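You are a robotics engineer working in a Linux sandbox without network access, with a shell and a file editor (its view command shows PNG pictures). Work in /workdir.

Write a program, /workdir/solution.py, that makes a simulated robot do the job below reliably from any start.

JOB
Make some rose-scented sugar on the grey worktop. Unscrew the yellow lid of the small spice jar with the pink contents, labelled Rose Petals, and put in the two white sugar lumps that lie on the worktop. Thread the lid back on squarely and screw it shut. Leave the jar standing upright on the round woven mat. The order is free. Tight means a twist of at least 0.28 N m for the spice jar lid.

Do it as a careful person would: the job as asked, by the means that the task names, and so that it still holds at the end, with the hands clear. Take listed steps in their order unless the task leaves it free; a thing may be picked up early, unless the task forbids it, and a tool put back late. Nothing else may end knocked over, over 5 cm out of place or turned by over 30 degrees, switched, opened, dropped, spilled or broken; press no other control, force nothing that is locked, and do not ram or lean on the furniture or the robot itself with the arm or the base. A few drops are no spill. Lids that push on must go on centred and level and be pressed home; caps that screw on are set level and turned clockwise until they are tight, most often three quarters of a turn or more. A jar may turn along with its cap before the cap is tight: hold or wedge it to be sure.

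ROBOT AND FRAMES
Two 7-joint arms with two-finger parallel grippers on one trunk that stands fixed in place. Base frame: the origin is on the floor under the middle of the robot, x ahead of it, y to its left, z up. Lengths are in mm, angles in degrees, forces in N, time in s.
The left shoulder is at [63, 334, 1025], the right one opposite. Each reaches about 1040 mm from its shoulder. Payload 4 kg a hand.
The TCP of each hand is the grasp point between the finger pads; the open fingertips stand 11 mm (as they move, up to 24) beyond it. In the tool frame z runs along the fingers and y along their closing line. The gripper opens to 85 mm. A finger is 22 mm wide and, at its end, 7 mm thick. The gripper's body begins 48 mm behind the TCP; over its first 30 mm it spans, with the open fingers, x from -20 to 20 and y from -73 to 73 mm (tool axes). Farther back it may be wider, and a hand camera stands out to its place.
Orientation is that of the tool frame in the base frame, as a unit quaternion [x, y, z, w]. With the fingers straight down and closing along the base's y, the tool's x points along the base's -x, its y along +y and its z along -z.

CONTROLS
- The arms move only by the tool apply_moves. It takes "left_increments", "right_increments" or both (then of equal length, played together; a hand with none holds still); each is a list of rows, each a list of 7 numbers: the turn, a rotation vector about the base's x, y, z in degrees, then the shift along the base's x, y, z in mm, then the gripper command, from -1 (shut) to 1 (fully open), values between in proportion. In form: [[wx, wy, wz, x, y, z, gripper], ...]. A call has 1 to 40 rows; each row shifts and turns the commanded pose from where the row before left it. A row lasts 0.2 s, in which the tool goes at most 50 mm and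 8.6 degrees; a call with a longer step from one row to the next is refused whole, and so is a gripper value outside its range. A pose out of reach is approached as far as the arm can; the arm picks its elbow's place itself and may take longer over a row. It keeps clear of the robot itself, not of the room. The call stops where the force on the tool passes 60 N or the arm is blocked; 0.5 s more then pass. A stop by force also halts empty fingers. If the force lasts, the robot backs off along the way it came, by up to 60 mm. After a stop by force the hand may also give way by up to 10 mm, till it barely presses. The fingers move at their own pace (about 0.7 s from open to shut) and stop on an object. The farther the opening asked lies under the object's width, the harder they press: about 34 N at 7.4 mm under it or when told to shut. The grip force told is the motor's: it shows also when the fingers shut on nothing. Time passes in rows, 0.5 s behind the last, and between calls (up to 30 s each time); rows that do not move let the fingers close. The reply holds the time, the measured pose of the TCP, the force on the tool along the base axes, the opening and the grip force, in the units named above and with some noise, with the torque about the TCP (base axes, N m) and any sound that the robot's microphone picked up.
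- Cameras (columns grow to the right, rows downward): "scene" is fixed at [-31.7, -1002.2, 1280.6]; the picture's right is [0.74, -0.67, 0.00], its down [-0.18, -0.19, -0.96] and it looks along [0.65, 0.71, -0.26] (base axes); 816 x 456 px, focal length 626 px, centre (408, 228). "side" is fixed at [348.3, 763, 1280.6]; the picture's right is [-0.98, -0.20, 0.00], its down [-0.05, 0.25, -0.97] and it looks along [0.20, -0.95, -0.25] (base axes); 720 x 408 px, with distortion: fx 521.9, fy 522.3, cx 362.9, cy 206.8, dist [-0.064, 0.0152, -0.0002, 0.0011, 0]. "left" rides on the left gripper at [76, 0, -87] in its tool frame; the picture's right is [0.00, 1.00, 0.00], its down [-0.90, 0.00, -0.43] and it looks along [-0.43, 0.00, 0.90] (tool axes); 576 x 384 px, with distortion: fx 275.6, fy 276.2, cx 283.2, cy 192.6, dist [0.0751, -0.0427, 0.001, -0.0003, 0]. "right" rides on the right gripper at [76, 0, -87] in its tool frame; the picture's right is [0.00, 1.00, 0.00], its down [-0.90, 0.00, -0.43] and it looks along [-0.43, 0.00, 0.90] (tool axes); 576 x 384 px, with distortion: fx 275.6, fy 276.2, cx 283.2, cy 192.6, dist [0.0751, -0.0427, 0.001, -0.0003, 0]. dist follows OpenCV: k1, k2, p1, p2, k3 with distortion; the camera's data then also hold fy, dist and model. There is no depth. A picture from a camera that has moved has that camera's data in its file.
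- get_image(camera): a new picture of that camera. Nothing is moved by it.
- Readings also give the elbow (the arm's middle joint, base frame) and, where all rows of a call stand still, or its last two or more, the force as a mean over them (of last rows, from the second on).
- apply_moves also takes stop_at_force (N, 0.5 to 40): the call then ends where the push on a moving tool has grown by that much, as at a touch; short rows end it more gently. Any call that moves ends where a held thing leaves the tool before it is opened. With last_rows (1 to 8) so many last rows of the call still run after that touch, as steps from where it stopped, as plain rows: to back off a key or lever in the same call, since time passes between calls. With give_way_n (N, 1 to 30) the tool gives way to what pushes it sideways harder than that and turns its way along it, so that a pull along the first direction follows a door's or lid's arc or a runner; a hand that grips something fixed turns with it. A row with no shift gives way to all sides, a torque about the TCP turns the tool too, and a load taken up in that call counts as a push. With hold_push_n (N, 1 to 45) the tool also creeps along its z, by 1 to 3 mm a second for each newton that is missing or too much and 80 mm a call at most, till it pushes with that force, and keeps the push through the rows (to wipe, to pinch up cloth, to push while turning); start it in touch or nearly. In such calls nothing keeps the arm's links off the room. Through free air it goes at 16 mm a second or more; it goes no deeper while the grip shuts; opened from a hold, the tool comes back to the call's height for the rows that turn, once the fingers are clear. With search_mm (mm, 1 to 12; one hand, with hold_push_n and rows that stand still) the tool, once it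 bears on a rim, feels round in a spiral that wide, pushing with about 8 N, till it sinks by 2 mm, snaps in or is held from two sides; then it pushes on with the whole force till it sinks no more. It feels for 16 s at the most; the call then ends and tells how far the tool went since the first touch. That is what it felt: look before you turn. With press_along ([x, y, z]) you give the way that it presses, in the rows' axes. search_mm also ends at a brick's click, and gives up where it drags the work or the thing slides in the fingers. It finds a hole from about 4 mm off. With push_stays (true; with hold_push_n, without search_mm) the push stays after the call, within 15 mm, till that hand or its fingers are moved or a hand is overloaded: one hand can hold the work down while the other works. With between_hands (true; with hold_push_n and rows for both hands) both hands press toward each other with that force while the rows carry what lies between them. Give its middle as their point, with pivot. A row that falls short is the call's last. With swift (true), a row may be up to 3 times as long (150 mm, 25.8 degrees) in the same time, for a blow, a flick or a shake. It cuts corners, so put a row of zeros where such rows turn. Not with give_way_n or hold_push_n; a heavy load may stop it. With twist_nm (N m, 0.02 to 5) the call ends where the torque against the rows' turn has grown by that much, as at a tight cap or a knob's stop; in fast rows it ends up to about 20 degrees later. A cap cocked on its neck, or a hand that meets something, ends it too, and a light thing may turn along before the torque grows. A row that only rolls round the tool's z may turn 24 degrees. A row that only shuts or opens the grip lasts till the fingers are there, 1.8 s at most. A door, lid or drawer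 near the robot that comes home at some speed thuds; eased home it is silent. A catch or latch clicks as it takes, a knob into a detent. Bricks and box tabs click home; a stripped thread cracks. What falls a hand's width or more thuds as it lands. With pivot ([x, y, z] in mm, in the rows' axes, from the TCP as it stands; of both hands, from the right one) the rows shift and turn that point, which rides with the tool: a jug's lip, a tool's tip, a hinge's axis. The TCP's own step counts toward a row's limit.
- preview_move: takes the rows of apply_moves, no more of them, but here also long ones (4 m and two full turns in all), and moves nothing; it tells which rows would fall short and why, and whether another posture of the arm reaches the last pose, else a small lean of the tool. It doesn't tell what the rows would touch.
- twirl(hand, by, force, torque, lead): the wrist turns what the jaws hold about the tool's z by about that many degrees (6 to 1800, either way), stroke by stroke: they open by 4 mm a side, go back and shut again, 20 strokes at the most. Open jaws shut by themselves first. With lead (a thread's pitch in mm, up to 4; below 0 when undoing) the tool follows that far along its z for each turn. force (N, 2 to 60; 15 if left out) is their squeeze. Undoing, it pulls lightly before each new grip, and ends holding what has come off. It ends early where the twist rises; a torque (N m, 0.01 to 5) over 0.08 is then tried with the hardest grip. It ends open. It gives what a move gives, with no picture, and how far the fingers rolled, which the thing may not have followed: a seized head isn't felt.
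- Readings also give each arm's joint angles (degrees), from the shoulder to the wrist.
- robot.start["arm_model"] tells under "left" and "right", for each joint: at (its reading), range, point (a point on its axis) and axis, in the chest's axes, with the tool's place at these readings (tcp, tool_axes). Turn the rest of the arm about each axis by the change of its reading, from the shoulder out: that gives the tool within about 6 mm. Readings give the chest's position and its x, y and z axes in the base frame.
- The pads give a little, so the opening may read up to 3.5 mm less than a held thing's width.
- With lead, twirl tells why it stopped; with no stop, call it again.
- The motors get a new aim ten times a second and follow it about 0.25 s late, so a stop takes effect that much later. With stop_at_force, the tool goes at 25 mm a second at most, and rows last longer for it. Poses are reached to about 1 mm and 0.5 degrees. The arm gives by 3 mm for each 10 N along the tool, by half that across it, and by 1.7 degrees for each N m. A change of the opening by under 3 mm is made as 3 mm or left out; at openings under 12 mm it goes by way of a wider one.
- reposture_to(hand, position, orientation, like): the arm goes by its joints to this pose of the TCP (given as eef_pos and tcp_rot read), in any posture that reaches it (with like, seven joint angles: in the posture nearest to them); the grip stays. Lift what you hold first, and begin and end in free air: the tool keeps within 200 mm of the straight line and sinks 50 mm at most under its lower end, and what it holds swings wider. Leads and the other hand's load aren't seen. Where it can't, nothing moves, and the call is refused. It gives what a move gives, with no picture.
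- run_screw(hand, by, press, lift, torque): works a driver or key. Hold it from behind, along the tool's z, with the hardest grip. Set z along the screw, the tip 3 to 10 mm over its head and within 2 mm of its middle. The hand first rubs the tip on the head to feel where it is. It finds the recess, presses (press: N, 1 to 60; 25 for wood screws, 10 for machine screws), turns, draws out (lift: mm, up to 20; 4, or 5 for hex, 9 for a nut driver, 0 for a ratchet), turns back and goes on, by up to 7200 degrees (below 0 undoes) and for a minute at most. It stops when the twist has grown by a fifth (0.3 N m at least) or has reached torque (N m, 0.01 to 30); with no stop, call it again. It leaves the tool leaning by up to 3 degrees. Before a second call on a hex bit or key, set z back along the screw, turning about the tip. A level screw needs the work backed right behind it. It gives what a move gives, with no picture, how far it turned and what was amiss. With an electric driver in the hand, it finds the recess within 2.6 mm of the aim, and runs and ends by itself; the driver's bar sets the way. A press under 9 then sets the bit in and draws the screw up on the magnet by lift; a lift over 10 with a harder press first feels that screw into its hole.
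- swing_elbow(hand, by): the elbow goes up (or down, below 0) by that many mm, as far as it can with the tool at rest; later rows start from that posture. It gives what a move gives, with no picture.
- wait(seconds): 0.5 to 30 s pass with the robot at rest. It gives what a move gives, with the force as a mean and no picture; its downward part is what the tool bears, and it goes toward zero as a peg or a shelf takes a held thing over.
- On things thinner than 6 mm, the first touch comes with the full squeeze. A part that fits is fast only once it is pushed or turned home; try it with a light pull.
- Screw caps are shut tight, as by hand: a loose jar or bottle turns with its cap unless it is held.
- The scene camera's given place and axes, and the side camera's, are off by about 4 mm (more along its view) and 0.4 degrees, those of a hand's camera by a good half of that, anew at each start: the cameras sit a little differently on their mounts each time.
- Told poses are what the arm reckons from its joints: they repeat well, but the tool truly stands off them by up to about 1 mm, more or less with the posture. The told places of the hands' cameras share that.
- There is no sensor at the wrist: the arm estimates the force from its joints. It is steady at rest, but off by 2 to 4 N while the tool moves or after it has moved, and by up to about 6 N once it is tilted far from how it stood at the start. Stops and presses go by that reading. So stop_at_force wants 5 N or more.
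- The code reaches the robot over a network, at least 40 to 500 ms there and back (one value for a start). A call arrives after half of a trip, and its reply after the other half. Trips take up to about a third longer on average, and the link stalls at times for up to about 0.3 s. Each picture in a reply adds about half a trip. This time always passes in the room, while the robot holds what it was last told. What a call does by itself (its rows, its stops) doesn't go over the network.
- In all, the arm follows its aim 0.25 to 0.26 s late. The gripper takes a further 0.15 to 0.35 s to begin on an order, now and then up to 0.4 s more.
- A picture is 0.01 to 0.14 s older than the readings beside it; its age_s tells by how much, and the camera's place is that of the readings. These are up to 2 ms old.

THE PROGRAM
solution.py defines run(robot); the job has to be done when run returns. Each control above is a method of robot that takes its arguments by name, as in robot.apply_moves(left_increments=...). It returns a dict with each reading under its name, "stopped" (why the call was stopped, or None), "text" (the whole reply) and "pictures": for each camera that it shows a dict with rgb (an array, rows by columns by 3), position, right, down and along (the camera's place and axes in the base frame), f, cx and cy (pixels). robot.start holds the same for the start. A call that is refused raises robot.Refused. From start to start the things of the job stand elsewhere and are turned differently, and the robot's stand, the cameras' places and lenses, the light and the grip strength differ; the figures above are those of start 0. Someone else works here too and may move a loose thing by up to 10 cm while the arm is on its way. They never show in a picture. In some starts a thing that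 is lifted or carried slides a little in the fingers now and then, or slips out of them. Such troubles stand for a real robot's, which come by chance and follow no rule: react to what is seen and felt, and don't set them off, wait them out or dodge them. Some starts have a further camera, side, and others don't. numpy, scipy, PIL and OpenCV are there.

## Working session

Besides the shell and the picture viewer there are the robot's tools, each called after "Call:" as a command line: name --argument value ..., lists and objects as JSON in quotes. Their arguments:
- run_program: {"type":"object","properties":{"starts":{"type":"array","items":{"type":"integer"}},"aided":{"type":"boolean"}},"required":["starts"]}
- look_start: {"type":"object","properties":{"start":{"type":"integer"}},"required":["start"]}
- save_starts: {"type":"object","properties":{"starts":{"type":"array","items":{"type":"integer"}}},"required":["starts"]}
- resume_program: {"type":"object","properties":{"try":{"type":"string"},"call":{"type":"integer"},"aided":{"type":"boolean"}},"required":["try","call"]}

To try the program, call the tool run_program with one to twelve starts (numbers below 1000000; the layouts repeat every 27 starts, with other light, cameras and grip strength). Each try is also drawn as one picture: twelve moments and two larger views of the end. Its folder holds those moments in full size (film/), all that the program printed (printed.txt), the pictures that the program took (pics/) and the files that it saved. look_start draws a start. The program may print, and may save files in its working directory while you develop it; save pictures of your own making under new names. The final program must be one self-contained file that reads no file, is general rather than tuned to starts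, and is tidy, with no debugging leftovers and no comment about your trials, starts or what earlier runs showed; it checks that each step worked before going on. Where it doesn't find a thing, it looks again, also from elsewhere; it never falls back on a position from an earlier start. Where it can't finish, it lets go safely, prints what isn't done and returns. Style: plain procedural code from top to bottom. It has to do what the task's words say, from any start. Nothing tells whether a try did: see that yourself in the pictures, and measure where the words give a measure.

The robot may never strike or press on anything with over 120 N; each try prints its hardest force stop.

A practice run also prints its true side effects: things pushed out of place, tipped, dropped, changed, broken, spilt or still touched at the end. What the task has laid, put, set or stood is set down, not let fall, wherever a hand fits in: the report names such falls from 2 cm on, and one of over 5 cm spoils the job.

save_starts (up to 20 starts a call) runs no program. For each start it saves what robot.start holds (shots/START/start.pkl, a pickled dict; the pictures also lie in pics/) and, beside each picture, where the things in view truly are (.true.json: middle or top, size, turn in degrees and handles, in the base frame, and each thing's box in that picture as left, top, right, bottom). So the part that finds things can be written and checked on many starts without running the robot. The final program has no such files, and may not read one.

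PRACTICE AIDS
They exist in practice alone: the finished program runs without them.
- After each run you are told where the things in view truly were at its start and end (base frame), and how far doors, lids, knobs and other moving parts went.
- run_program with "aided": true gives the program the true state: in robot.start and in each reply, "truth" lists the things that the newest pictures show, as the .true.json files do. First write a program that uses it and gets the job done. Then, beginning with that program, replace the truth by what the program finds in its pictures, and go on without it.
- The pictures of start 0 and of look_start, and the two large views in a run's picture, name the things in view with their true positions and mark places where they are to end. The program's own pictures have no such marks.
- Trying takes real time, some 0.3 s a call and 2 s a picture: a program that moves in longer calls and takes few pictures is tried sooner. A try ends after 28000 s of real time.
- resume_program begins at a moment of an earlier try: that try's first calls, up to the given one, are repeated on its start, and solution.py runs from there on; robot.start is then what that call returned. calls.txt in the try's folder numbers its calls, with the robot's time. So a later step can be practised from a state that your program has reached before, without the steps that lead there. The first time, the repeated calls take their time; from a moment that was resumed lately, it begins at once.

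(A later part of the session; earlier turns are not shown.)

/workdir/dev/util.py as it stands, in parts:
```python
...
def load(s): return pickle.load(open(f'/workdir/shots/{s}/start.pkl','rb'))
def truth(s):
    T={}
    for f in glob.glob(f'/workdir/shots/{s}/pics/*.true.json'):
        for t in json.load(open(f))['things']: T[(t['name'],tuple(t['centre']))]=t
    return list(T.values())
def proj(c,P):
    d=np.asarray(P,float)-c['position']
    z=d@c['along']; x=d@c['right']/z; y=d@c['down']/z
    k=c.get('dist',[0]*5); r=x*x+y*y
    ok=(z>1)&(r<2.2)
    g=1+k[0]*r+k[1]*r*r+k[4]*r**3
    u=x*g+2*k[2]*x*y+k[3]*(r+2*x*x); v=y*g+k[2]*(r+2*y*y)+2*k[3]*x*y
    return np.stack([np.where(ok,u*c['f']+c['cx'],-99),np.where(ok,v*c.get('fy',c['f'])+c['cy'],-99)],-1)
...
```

```bash
cd /workdir && ls && ls dev runs && cat dev/util.py && cat dev/base0.py && nproc && free -g
```

```text
dev
pics
runs
shots
solution.py
start0
dev:
base0.py
collect.py
m0.png
m1.png
m2.png
mont.py
sheet.py
summ.py
summ2.py
t.png
t2.png
util.py

runs:
003_start10
004_start24
005_start24
006_start24
007_start24
008_start24
009_start0
009_start10
009_start12
009_start13
009_start17
009_start2
009_start21
009_start22
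009_start23
009_start4
009_start5
009_start9
import pickle,json,glob,cv2,numpy as np
def load(s): return pickle.load(open(f'/workdir/shots/{s}/start.pkl','rb'))
def truth(s):
    T={}
    for f in glob.glob(f'/workdir/shots/{s}/pics/*.true.json'):
        for t in json.load(open(f))['things']: T[(t['name'],tuple(t['centre']))]=t
    return list(T.values())
def proj(c,P):
    d=np.asarray(P,float)-c['position']
    z=d@c['along']; x=d@c['right']/z; y=d@c['down']/z
    k=c.get('dist',[0]*5); r=x*x+y*y
    ok=(z>1)&(r<2.2)
    g=1+k[0]*r+k[1]*r*r+k[4]*r**3
    u=x*g+2*k[2]*x*y+k[3]*(r+2*x*x); v=y*g+k[2]*(r+2*y*y)+2*k[3]*x*y
    return np.stack([np.where(ok,u*c['f']+c['cx'],-99),np.where(ok,v*c.get('fy',c['f'])+c['cy'],-99)],-1)
def ortho(c,z=890,xr=(300,1150),yr=(-1100,800),st=2):
    X,Y=np.meshgrid(np.arange(xr[1],xr[0],-st),np.arange(yr[1],yr[0],-st),indexing='ij')
    uv=proj(c,np.stack([X,Y,np.full_like(X,z)],-1)).astype(np.float32)
    return cv2.remap(c['rgb'],uv[...,0],uv[...,1],cv2.INTER_LINEAR)
def loadpic(p):
    c=json.load(open(p[:-4]+'.json'))
    for k in('position','right','down','along'): c[k]=np.array(c[k])
    c['rgb']=cv2.imread(p)[:,:,::-1].copy(); return c
import numpy as np, cv2, time
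from scipy.spatial.transform import Rotation as Rot
S={'grip':{'left':1.0,'right':1.0}}
def pose(h):
    r=S['r']; return np.array(r[h+'_eef_pos'],float),Rot.from_quat(r[h+'_tcp_rot'])
def ori(yaw,tilt,roll=0):
    return Rot.from_euler('ZYX',[yaw,-tilt,180],degrees=True)*Rot.from_euler('z',roll,degrees=True)
def gcmd(w): return float(np.clip(w/42.5-1,-1,1))
def show(tag,h):
    r=S['r']; p,R=pose(h)
    print(tag,h,'t',r['time'],p,np.round(R.as_euler('ZYX',degrees=True),1),'F',r[h+'_force'],'T',r[h+'_wrist_torque'],'w',r[h+'_width'],r[h+'_gripper_force'],'q',r[h+'_joint angles'],'el',r[h+'_elbow'],'STOP:',r['stopped'],{k:v for k,v in r.items() if k not in S['keys']})
def call(name,h,**k):
    S['r']=getattr(S['robot'],name)(**k); show(name,h); return S['r']
def rows(h,rw,**k): return call('apply_moves',h,**{h+'_increments':[[float(x) for x in r] for r in rw]},**k)
def go(h,p,R=None,w=None,step=40,ang=8,hold=0,**k):
    p0,R0=pose(h)
    if w is not None: S['grip'][h]=gcmd(w)
    rv=np.zeros(3) if R is None else (R*R0.inv()).as_rotvec(degrees=True); d=np.array(p)-p0
    n=int(max(1,np.ceil(np.linalg.norm(d)/step),np.ceil(np.linalg.norm(rv)/ang)))
    return rows(h,[[*(rv/n),*(d/n),S['grip'][h]]]*n+[[0]*6+[S['grip'][h]]]*hold,**k)
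def grip(h,w):
    S['grip'][h]=gcmd(w); return rows(h,[[0]*6+[S['grip'][h]]]*3)
def roll(h,deg,step=22,**k):
    p,R=pose(h); n=int(np.ceil(abs(deg)/step)); z=R.as_matrix()[:,2]
    return rows(h,[[*(z*deg/n),0,0,0,S['grip'][h]]]*n,**k)
def init(robot):
    S['robot']=robot; S['r']=robot.start; S['keys']=set(robot.start)|{'truth'}
def tr(cam='scene',names=('spice jar','spice jar lid','sugar lump')):
    r=S['robot'].get_image(camera=cam)
    print('   TRUTH',[(t['name'],t['centre'],t['yaw'],t['tilt']) for t in r['truth'] if t['name'] in names and t['centre'][0]<800])
    return r['truth']
def flip(robot):
    k={}
    for h in('left','right'):
        q7=S['r'][h+'_joint angles'][6]; m=robot.start['arm_model'][h]
        sg=np.sign(np.dot(m['axis'][6],m['tool_axes'][2]))
        k[h+'_increments']=[[0,0,float(sg*np.sign(q7)*22.5),0,0,0,1]]*8
    call('apply_moves','right',**k)
np.set_printoptions(suppress=True,precision=1)
2
               total        used        free      shared  buff/cache   available
Mem:               3           0           3           0           0           3
Swap:              0           0           0
```

```bash
cd /workdir && cat dev/collect.py && cat dev/sheet.py && cat shots/0/pics/*scene*.true.json | head -150
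```

```text
import numpy as np, cv2, time
from scipy.spatial.transform import Rotation as Rot
S={'grip':{'left':1.0,'right':1.0}}
def pose(h):
    r=S['r']; return np.array(r[h+'_eef_pos'],float),Rot.from_quat(r[h+'_tcp_rot'])
def ori(yaw,tilt,roll=0):
    return Rot.from_euler('ZYX',[yaw,-tilt,180],degrees=True)*Rot.from_euler('z',roll,degrees=True)
def gcmd(w): return float(np.clip(w/42.5-1,-1,1))
def show(tag,h):
    r=S['r']; p,R=pose(h)
    print(tag,h,'t',r['time'],p,np.round(R.as_euler('ZYX',degrees=True),1),'F',r[h+'_force'],'T',r[h+'_wrist_torque'],'w',r[h+'_width'],r[h+'_gripper_force'],'q',r[h+'_joint angles'],'el',r[h+'_elbow'],'STOP:',r['stopped'],{k:v for k,v in r.items() if k not in S['keys']})
def call(name,h,**k):
    S['r']=getattr(S['robot'],name)(**k); show(name,h); return S['r']
def rows(h,rw,**k): return call('apply_moves',h,**{h+'_increments':[[float(x) for x in r] for r in rw]},**k)
def go(h,p,R=None,w=None,step=40,ang=8,hold=0,**k):
    p0,R0=pose(h)
    if w is not None: S['grip'][h]=gcmd(w)
    rv=np.zeros(3) if R is None else (R*R0.inv()).as_rotvec(degrees=True); d=np.array(p)-p0
    n=int(max(1,np.ceil(np.linalg.norm(d)/step),np.ceil(np.linalg.norm(rv)/ang)))
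    return rows(h,[[*(rv/n),*(d/n),S['grip'][h]]]*n+[[0]*6+[S['grip'][h]]]*hold,**k)
def grip(h,w):
    S['grip'][h]=gcmd(w); return rows(h,[[0]*6+[S['grip'][h]]]*3)
def roll(h,deg,step=22,**k):
    p,R=pose(h); n=int(np.ceil(abs(deg)/step)); z=R.as_matrix()[:,2]
    return rows(h,[[*(z*deg/n),0,0,0,S['grip'][h]]]*n,**k)
def init(robot):
    S['robot']=robot; S['r']=robot.start; S['keys']=set(robot.start)|{'truth'}
def tr(cam='scene',names=('spice jar','spice jar lid','sugar lump')):
    r=S['robot'].get_image(camera=cam)
    print('   TRUTH',[(t['name'],t['centre'],t['yaw'],t['tilt']) for t in r['truth'] if t['name'] in names and t['centre'][0]<800])
    return r['truth']
def flip(robot):
    k={}
    for h in('left','right'):
        q7=S['r'][h+'_joint angles'][6]; m=robot.start['arm_model'][h]
        sg=np.sign(np.dot(m['axis'][6],m['tool_axes'][2]))
        k[h+'_increments']=[[0,0,float(sg*np.sign(q7)*22.5),0,0,0,1]]*8
    call('apply_moves','right',**k)
np.set_printoptions(suppress=True,precision=1)
import pickle
LOG=[]
SH={'left':np.array([60,330,1025.]),'right':np.array([60,-330,1025.])}
def pic(h,tag):
    r=S['robot'].get_image(camera=h); c=dict(r['pictures'][h]); p,R=pose(h)
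    c.update(tag=tag,hand=h,tcp=p,R=R.as_matrix(),width=S['r'][h+'_width'],truth=r['truth']); LOG.append(c)
def az(h,p): d=np.array(p[:2])-SH[h][:2]; return np.degrees(np.arctan2(d[1],d[0])),np.hypot(*d)
def need(h,p,yaw,back):
    for t in range(0,70,2):
        if np.linalg.norm(p-back*ori(yaw,t).as_matrix()[:,2]-SH[h])<715: return t
    return 70
def run(robot):
    init(robot); T=robot.start['truth']
    home={'left':([470,290,1180],ori(-5,48)),'right':([470,-330,1180],ori(0,48))}
    for h in (('right','left') if S['r']['right_eef_pos'][1]<-100 else ('left','right')):
        try: call('reposture_to',h,hand=h,position=home[h][0],orientation=list(home[h][1].as_quat()),like=[0,0,0,100,0,40,0])
        except robot.Refused as e: print('REFUSED',e); return
    for h in home: pic(h,'survey')
    J=np.array([t for t in T if t['name']=='spice jar'][0]['centre']); J[2]=977
    h=min(SH,key=lambda h:az(h,J)[1]); yaw,d=az(h,J)
    t=max(need(h,J,yaw,322),np.interp(d,[600,740],[0,40])); R=ori(yaw,t); z=R.as_matrix()[:,2]
    go(h,J-150*z+[0,0,20],R); pic(h,'jar_far')
    go(h,J-55*z,R,w=64); pic(h,'jar_near')
    go(h,J-150*z+[0,0,20],R,w=85)
    for L in sorted([np.array(t['centre']) for t in T if t['name']=='sugar lump'],key=lambda L:az(h,L)[1]):
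        g=min(SH,key=lambda h:az(h,L)[1])
        if g!=h: go(h,*home[h],w=85,step=48)
        h=g; yaw,d=az(h,L); t=need(h,L+[0,0,10],yaw,440); R=ori(yaw,t); z=R.as_matrix()[:,2]
        go(h,L-150*z/abs(z[2]),R,w=85,step=48); pic(h,'lump_far')
        go(h,L-60*z,R,w=45); pic(h,'lump_near')
        go(h,L-150*z/abs(z[2]),R)
    pickle.dump(LOG,open('log.pkl','wb'))
import sys,glob,cv2,numpy as np,os
def sheet(fs,out='/workdir/dev/t.png',cols=3,sc=1):
    ims=[]
    for f in fs:
        im=cv2.resize(cv2.imread(f),(int(576*sc),int(384*sc)),interpolation=cv2.INTER_AREA); cv2.putText(im,os.path.basename(f)[:-4],(3,14),0,.5,(0,255,0),1); ims.append(im)
    while len(ims)%cols: ims.append(ims[0]*0)
    cv2.imwrite(out,np.vstack([np.hstack(ims[i:i+cols]) for i in range(0,len(ims),cols)]))
if __name__=='__main__':
    fs=[f for f in sorted(glob.glob(sys.argv[1]+'/pics/*.png')) if '000_' not in f]
    a=int(sys.argv[2]) if len(sys.argv)>2 else 0; b=int(sys.argv[3]) if len(sys.argv)>3 else 999
    print(len(fs)); fs=fs[a:b]; n=len(fs)
    cols=3 if n<=9 else 4 if n<=16 else 6
    sheet(fs,cols=cols,sc=3/cols)
{"time_s": 0.0, "things": [{"name": "spice jar", "centre": [810.0, -601.0, 935.0], "size": [50.0, 50.0, 90.0], "yaw": -163.0, "tilt": 0, "foot_top_z": [890.0, 980.0], "box": [624, 277, 663, 333]}, {"name": "woven table mat", "centre": [530.0, -119.0, 894.0], "size": [224.0, 224.0, 8.0], "yaw": 103.0, "tilt": 0, "foot_top_z": [890.0, 898.0], "box": [238, 263, 368, 312]}, {"name": "sugar lump", "centre": [428.0, -522.0, 897.0], "size": [19.0, 17.0, 15.0], "yaw": -101.0, "tilt": 0, "foot_top_z": [890.0, 905.0], "box": [410, 381, 429, 401]}, {"name": "sugar lump", "centre": [725.0, 120.0, 897.0], "size": [17.0, 16.0, 15.0], "yaw": 35.0, "tilt": 0, "foot_top_z": [890.0, 905.0],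 "box": [314, 231, 323, 239]}, {"name": "dishwasher program dial", "centre": [408.0, 90.0, 772.0], "handles": [[405.0, 90.0, 772.0]], "moves": "turns", "axis": [1.0, 0.0, 0.0], "pivot": [419.0, 90.0, 772.0], "now": 0.0, "shut_open": [0.0, 240.0], "box": [183, 320, 202, 343]}, {"name": "dishwasher start button", "centre": [417.0, -190.0, 766.0], "handles": [[415.0, -190.0, 766.0]], "moves": "slides", "axis": [1.0, 0.0, 0.0], "now": -0.0, "shut_open": [0.0, 2.0], "box": [269, 383, 276, 393]}, {"name": "dishwasher power button", "centre": [417.0, 150.0, 766.0], "handles": [[415.0, 150.0, 766.0]], "moves": "slides", "axis": [1.0, 0.0, 0.0], "now": -0.0, "shut_open": [0.0, 2.0]}]}
```

```bash
cd /workdir && cat > dev/logsheet.py <<'E'
import sys,pickle,glob,cv2,numpy as np
def logs(pat='/workdir/runs/009_start*'):
    for d in sorted(glob.glob(pat),key=lambda d:int(d.split('start')[-1])):
        for c in pickle.load(open(d+'/log.pkl','rb')):
            c['s']=int(d.split('start')[-1]); yield c
def tile(ims,cols,out='/workdir/dev/t.png'):
    ims=list(ims)
    while len(ims)%cols: ims.append(ims[0]*0)
    cv2.imwrite(out,np.vstack([np.hstack(ims[i:i+cols]) for i in range(0,len(ims),cols)])[:,:,::-1])
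if __name__=='__main__':
    ims=[]
    for c in logs():
        if c['tag']==sys.argv[1]:
            im=cv2.resize(c['rgb'],None,fx=.75,fy=.75,interpolation=cv2.INTER_AREA); cv2.putText(im,f"{c['s']} {c['hand']}",(3,14),0,.5,(0,255,0),1); ims.append(im)
    a=int(sys.argv[2]); tile(ims[a:a+12],4)
E
python dev/logsheet.py survey 0
```

```text
(no output)
```

View /workdir/dev/t.png

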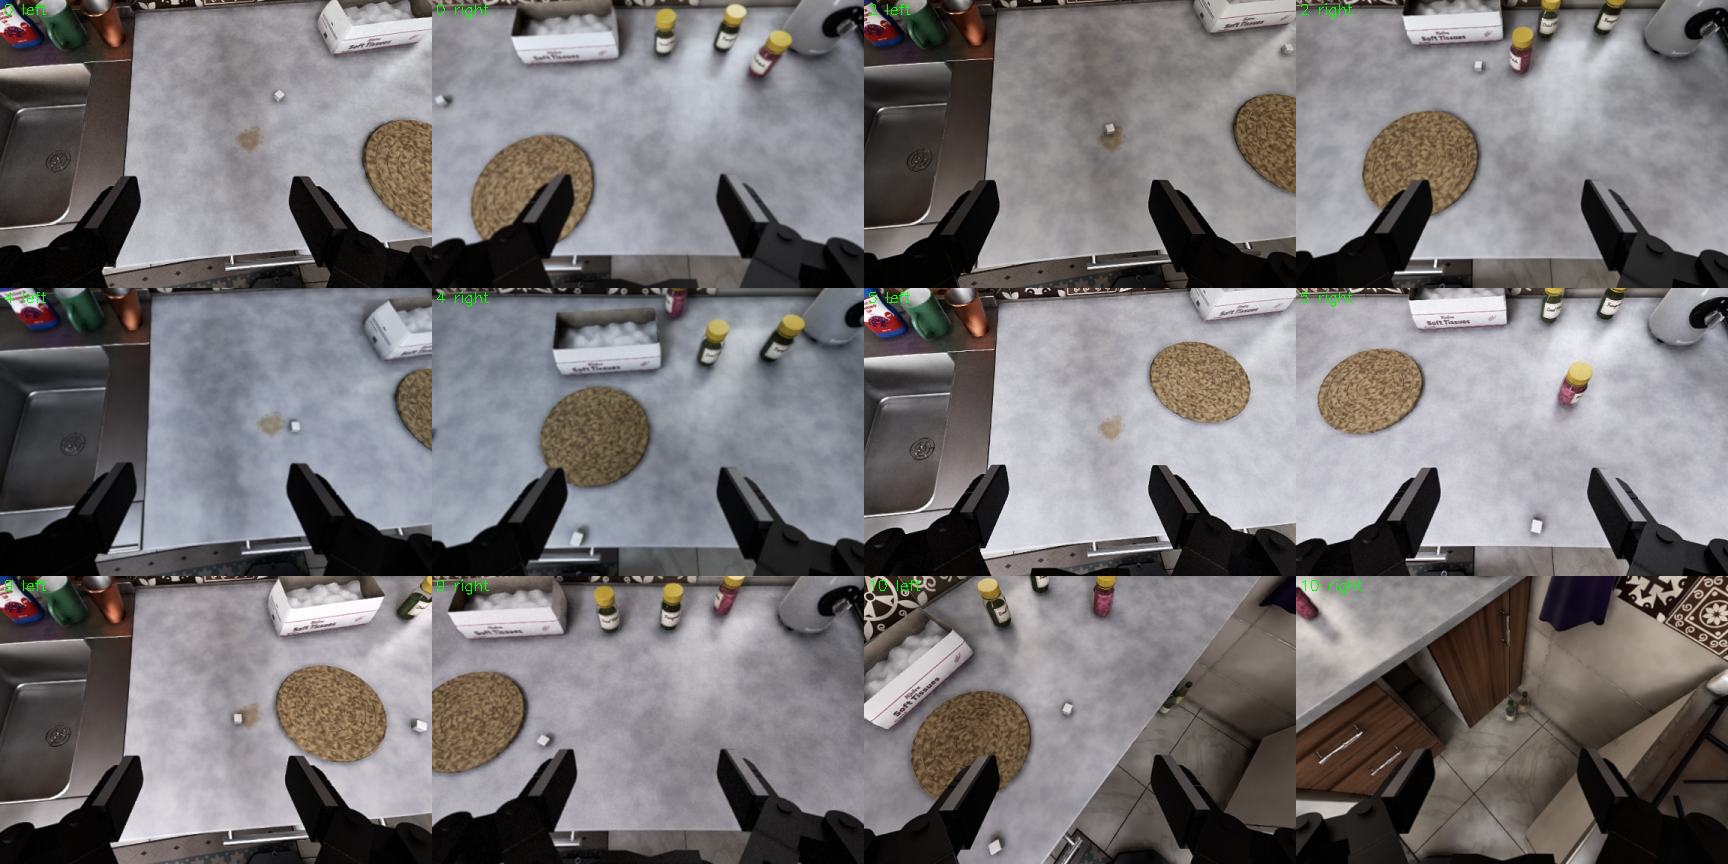

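```bash
cd /workdir && python dev/logsheet.py jar_far 0 && cp dev/t.png dev/m0.png && python dev/logsheet.py jar_near 0 && cp dev/t.png dev/m1.png && python dev/logsheet.py lump_near 0 && cp dev/t.png dev/m2.png
```

```text
(no output)
```

View /workdir/dev/m0.png

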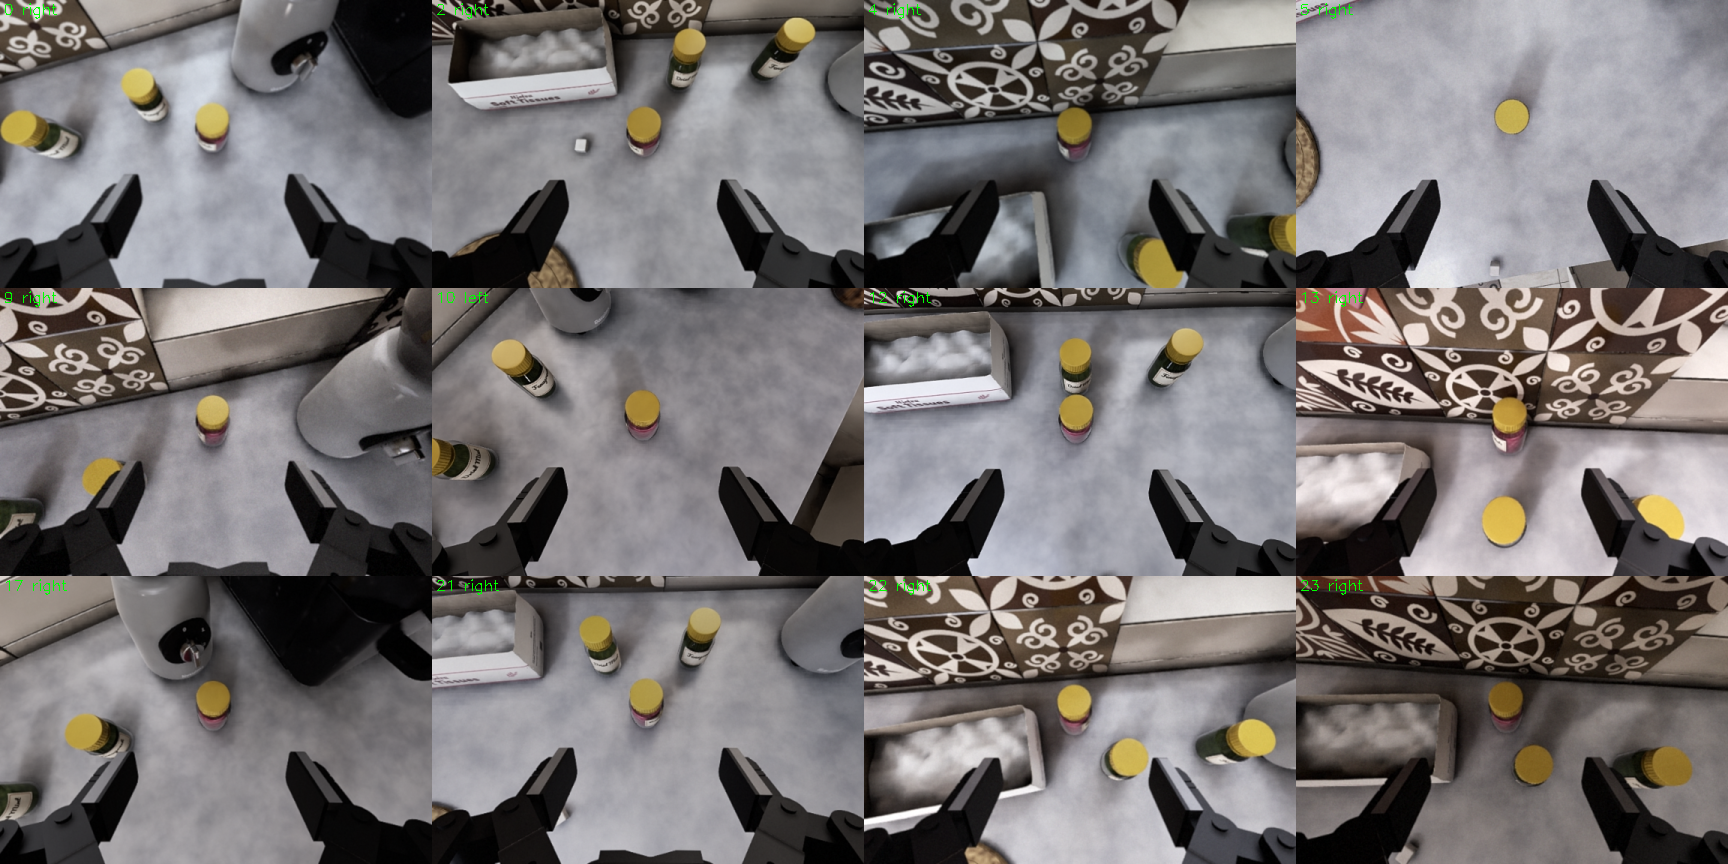

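View /workdir/dev/m1.png

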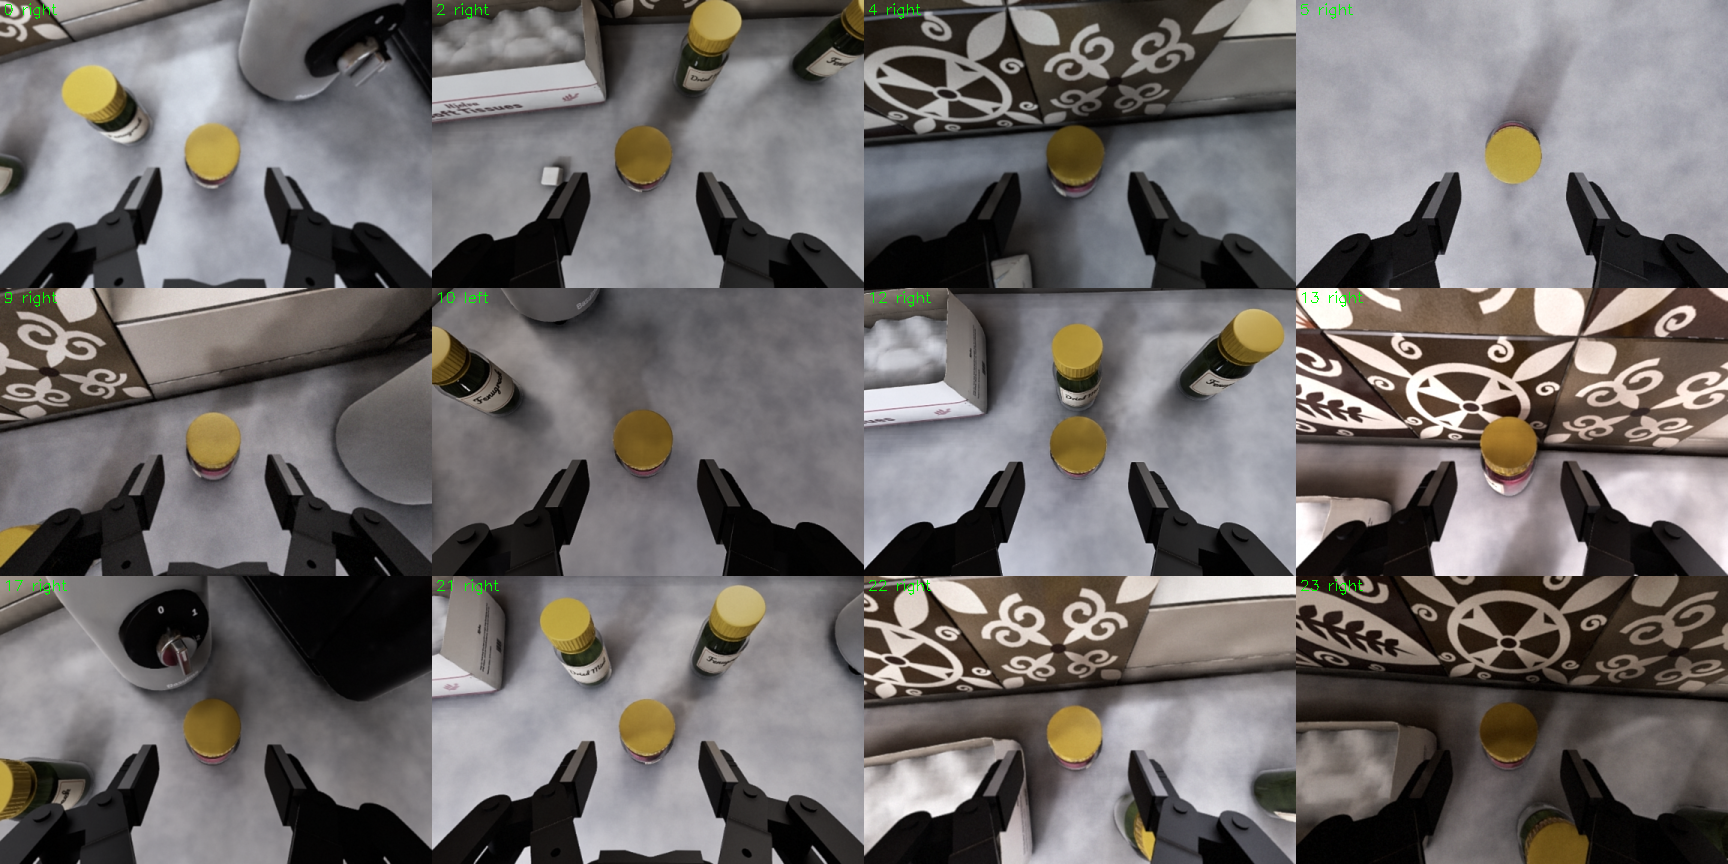

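View /workdir/dev/m2.png

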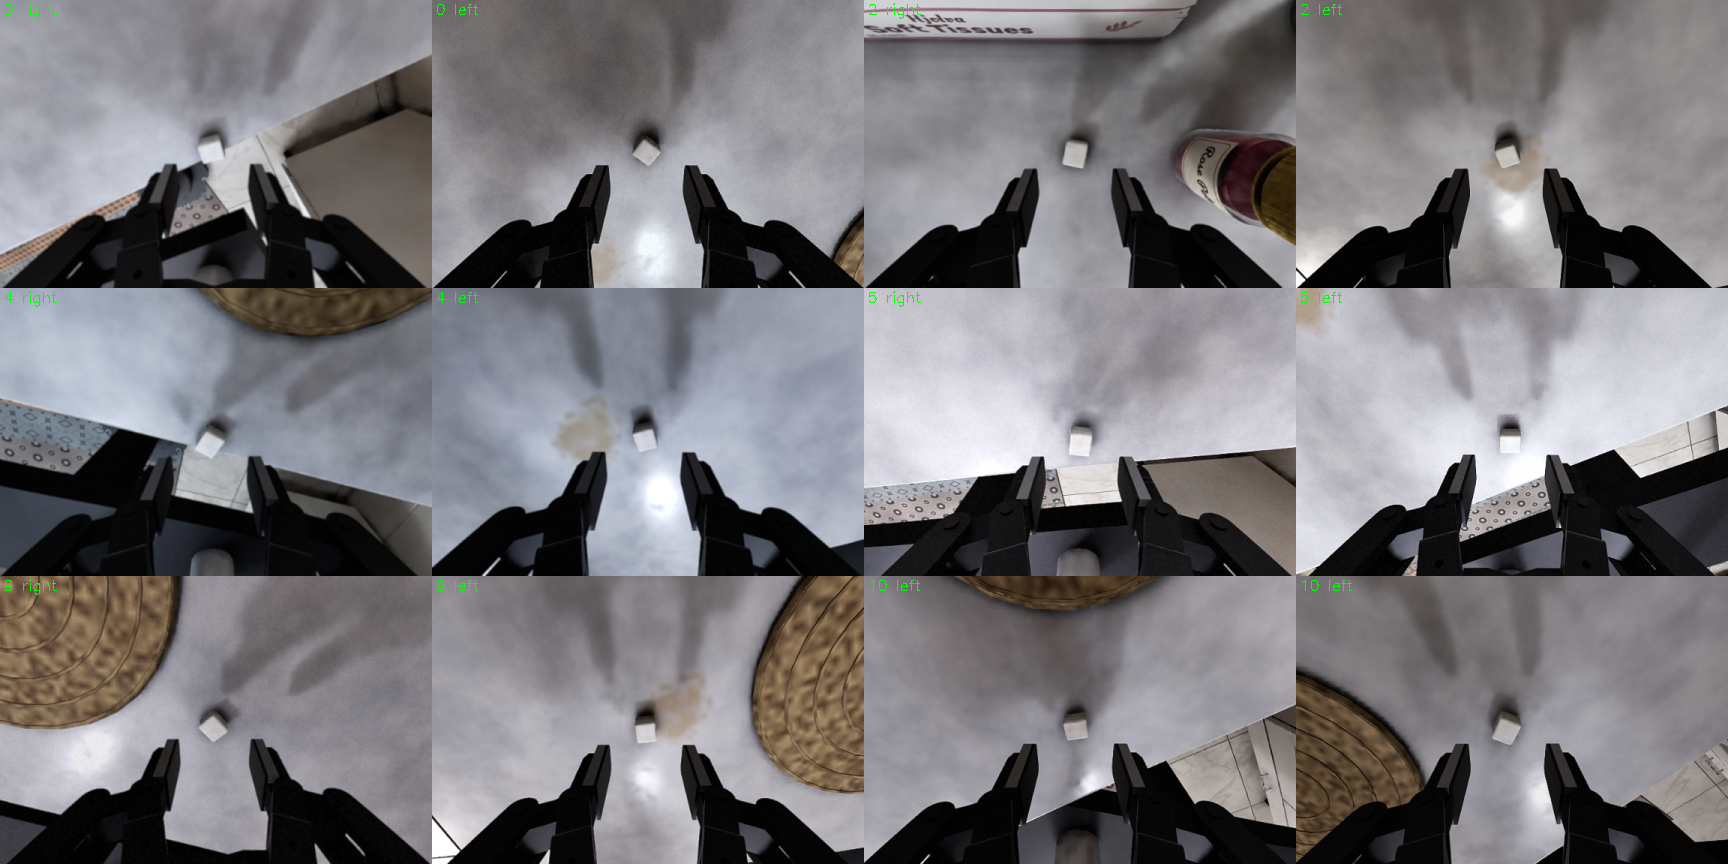

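```bash
cd /workdir && cat > dev/summ3.py <<'E'
from util import *
SH={'L':np.array([60,330]),'R':np.array([60,-330])}
def dd(p): return '/'.join('%d'%np.hypot(*(np.array(p[:2])-s)) for s in SH.values())
for s in range(27):
    T=truth(s); st=load(s)
    o=f'{s:2d} '
    for n in('spice jar','woven table mat','sugar lump'):
        for t in T:
            if t['name']==n: o+=f"{n[-3:]}({t['centre'][0]:.0f},{t['centre'][1]:.0f},z{t['foot_top_z'][0]:.0f}) d{dd(t['centre'])}  "
    print(o,np.round(st['chest position']))
st=load(0); m=st['arm_model']['left']; print(m.keys()); print(np.round(m['point']),m['range']); print({k:(v if k!='rgb' else v.shape) for k,v in st['pictures']['left'].items()})
print(set(t['name'] for s in range(40) for t in truth(s)))
E
cd dev && python summ3.py
```

```text
 0 jar(810,-601,z890) d1195/797  mat(530,-119,z890) d650/515  ump(428,-522,z890) d928/415  ump(725,120,z890) d697/802   [   0.   -0. 1025.]
 1 jar(782,-518,z890) d1113/746  mat(607,84,z890) d599/686  ump(643,-304,z890) d861/583  ump(549,-123,z890) d666/531   [   0.   -0. 1025.]
 2 jar(829,-362,z890) d1034/769  mat(592,-160,z890) d723/558  ump(826,-261,z890) d967/769  ump(648,202,z890) d601/792   [   0.    0. 1025.]
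 3 jar(913,-533,z890) d1213/876  mat(601,32,z890) d617/650  ump(682,-345,z890) d917/622  ump(711,224,z890) d659/854   [   0.    0. 1025.]
 4 jar(973,-412,z890) d1176/916  mat(625,-230,z890) d795/573  ump(431,-220,z890) d663/386  ump(615,106,z890) d598/705   [   0.   -0. 1025.]
 5 jar(709,-457,z890) d1020/661  mat(731,-18,z890) d755/739  ump(448,-374,z890) d803/390  ump(470,125,z890) d458/612   [  -0.    0. 1025.]
 6 jar(680,-383,z890) d944/622  mat(619,-180,z890) d756/578  ump(465,-221,z890) d683/419  ump(567,46,z890) d581/631   [   0.   -0. 1025.]
 7 jar(774,-661,z890) d1221/786  mat(691,-193,z890) d819/645  ump(766,-343,z890) d975/706  ump(643,182,z890) d601/775   [  -0.   -0. 1025.]
 8 jar(803,-618,z890) d1204/796  mat(551,11,z890) d585/597  ump(741,-289,z890) d920/682  ump(755,105,z890) d730/819   [   0.    0. 1025.]
 9 jar(941,-538,z890) d1236/905  mat(627,29,z890) d641/671  ump(575,-134,z890) d693/551  ump(620,225,z890) d569/788   [  -0.   -0. 1025.]
10 jar(919,184,z890) d871/1001  mat(593,480,z890) d553/969  ump(644,292,z890) d585/853  ump(413,423,z890) d365/831   [   0.    0. 1025.]
11 jar(699,-536,z890) d1076/671  mat(612,-162,z890) d739/576  ump(432,-309,z890) d739/372  ump(673,85,z890) d660/740   [   0.   -0. 1025.]
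12 jar(798,-350,z890) d1003/738  mat(674,113,z890) d651/757  ump(573,-383,z890) d878/515  ump(494,6,z890) d541/548   [   0.    0. 1025.]
13 jar(1003,-291,z890) d1129/943  mat(529,-149,z890) d670/502  ump(613,-401,z890) d916/557  ump(537,31,z890) d562/598   [  -0.    0. 1025.]
14 jar(749,-203,z890) d871/700  mat(574,-58,z890) d644/581  ump(497,-239,z890) d717/446  ump(687,263,z890) d630/863   [   0.    0. 1025.]
15 jar(761,-677,z890) d1226/782  mat(656,-118,z890) d745/632  ump(441,-400,z890) d823/387  ump(476,-197,z890) d671/436   [   0.   -0. 1025.]
16 jar(767,-533,z890) d1115/735  mat(692,-190,z890) d818/647  ump(699,-544,z890) d1082/673  ump(654,157,z890) d618/768   [  -0.   -0. 1025.]
17 jar(771,-734,z890) d1279/817  mat(531,-108,z890) d643/520  ump(570,-408,z890) d897/515  ump(485,136,z890) d467/630   [   0.   -0. 1025.]
18 jar(704,-437,z890) d1001/652  mat(711,28,z890) d717/742  ump(721,-177,z890) d833/678  ump(502,143,z890) d479/647   [   0.   -0. 1025.]
19 jar(750,-411,z890) d1012/694  mat(616,-148,z890) d733/585  ump(441,-209,z890) d660/399  ump(591,289,z890) d532/815   [  -0.   -0. 1025.]
20 jar(676,-617,z890) d1129/679  mat(674,-78,z890) d737/663  ump(605,-473,z890) d970/563  ump(536,159,z890) d505/682   [  -0.   -0. 1025.]
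21 jar(886,-340,z890) d1063/826  mat(640,-11,z890) d672/661  ump(731,-212,z890) d862/681  ump(789,312,z890) d729/971   [  -0.    0. 1025.]
22 jar(956,-413,z890) d1163/899  mat(690,-221,z890) d836/639  ump(531,-437,z890) d900/483  ump(750,-7,z890) d767/761   [  -0.   -0. 1025.]
23 jar(958,-261,z890) d1075/900  mat(644,117,z890) d621/735  ump(759,-142,z890) d843/723  ump(455,-130,z890) d606/442   [  -0.    0. 1025.]
24 jar(608,-345,z890) d869/548  mat(584,-180,z890) d731/545  ump(689,-409,z890) d970/633  ump(577,143,z890) d549/700   [  -0.   -0. 1025.]
25 jar(691,-403,z890) d967/635  mat(585,-197,z890) d743/541  ump(483,-432,z890) d871/435  ump(580,140,z890) d553/700   [  -0.    0. 1025.]
26 jar(801,-624,z890) d1207/797  mat(606,-103,z890) d696/591  ump(624,-297,z890) d843/564  ump(587,51,z890) d596/650   [  -0.   -0. 1025.]
dict_keys(['at', 'range', 'point', 'axis', 'slides', 'tcp', 'tool_axes'])
[[  60.  330. -128.]
 [  63.  334.    0.]
 [ 159.  263.  174.]
 [ 246.  183.  348.]
 [ 386.   46.  419.]
 [ 460.  -21.  456.]
 [ 460.  -21.  288.]] [[-175.0, 175.0], [-126.0, 126.0], [-175.0, 175.0], [2.0, 145.0], [-175.0, 175.0], [-117.0, 117.0], [-175.0, 175.0]]
{'position': array([ 384.8,  -21.6, 1258.2]), 'right': array([-2.1e-03,  1.0e+00,  6.0e-04]), 'down': array([0.9024, 0.0016, 0.4309]), 'along': array([ 0.4309,  0.0015, -0.9024]), 'f': 275.6, 'cx': 283.2, 'cy': 192.6, 'fy': 276.2, 'dist': array([ 0.0751, -0.0427,  0.001 , -0.0003,  0.    ]), 'model': 'radial', 'age_s': 0.043, 'rgb': (384, 576, 3)}
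{'woven table mat', 'dishwasher program dial', 'sugar lump', 'spice jar', 'dishwasher start button', 'spice jar lid', 'dishwasher power button'}
```

```bash
cd /workdir/dev && cat > fz.py <<'E'
from util import *
from logsheet import *
ims=[]
for c in list(logs()):
    if c['tag']=='survey' and c['s'] in (0,5,9):
        im=cv2.resize(c['rgb'][215:335,100:480],None,fx=2.3,fy=2.3,interpolation=cv2.INTER_CUBIC)
        im=(255*(im/255.)**.6).astype(np.uint8)
        for sg in(-1,1):
            for P in [(11,42.6,11),(-11,42.6,11),(11,49.6,11),(-11,42.6,-26),(11,42.6,-26)]:
                uv=proj(c,c['tcp']+c['R']@(np.array(P)*[1,sg,1])); cv2.circle(im,tuple(np.round(((uv-[100,215])+.5)*2.3-.5).astype(int).tolist()),2,(255,0,0),-1)
        ims.append(im)
tile(ims,2)
E
python fz.py
```

```text
(no output)
```

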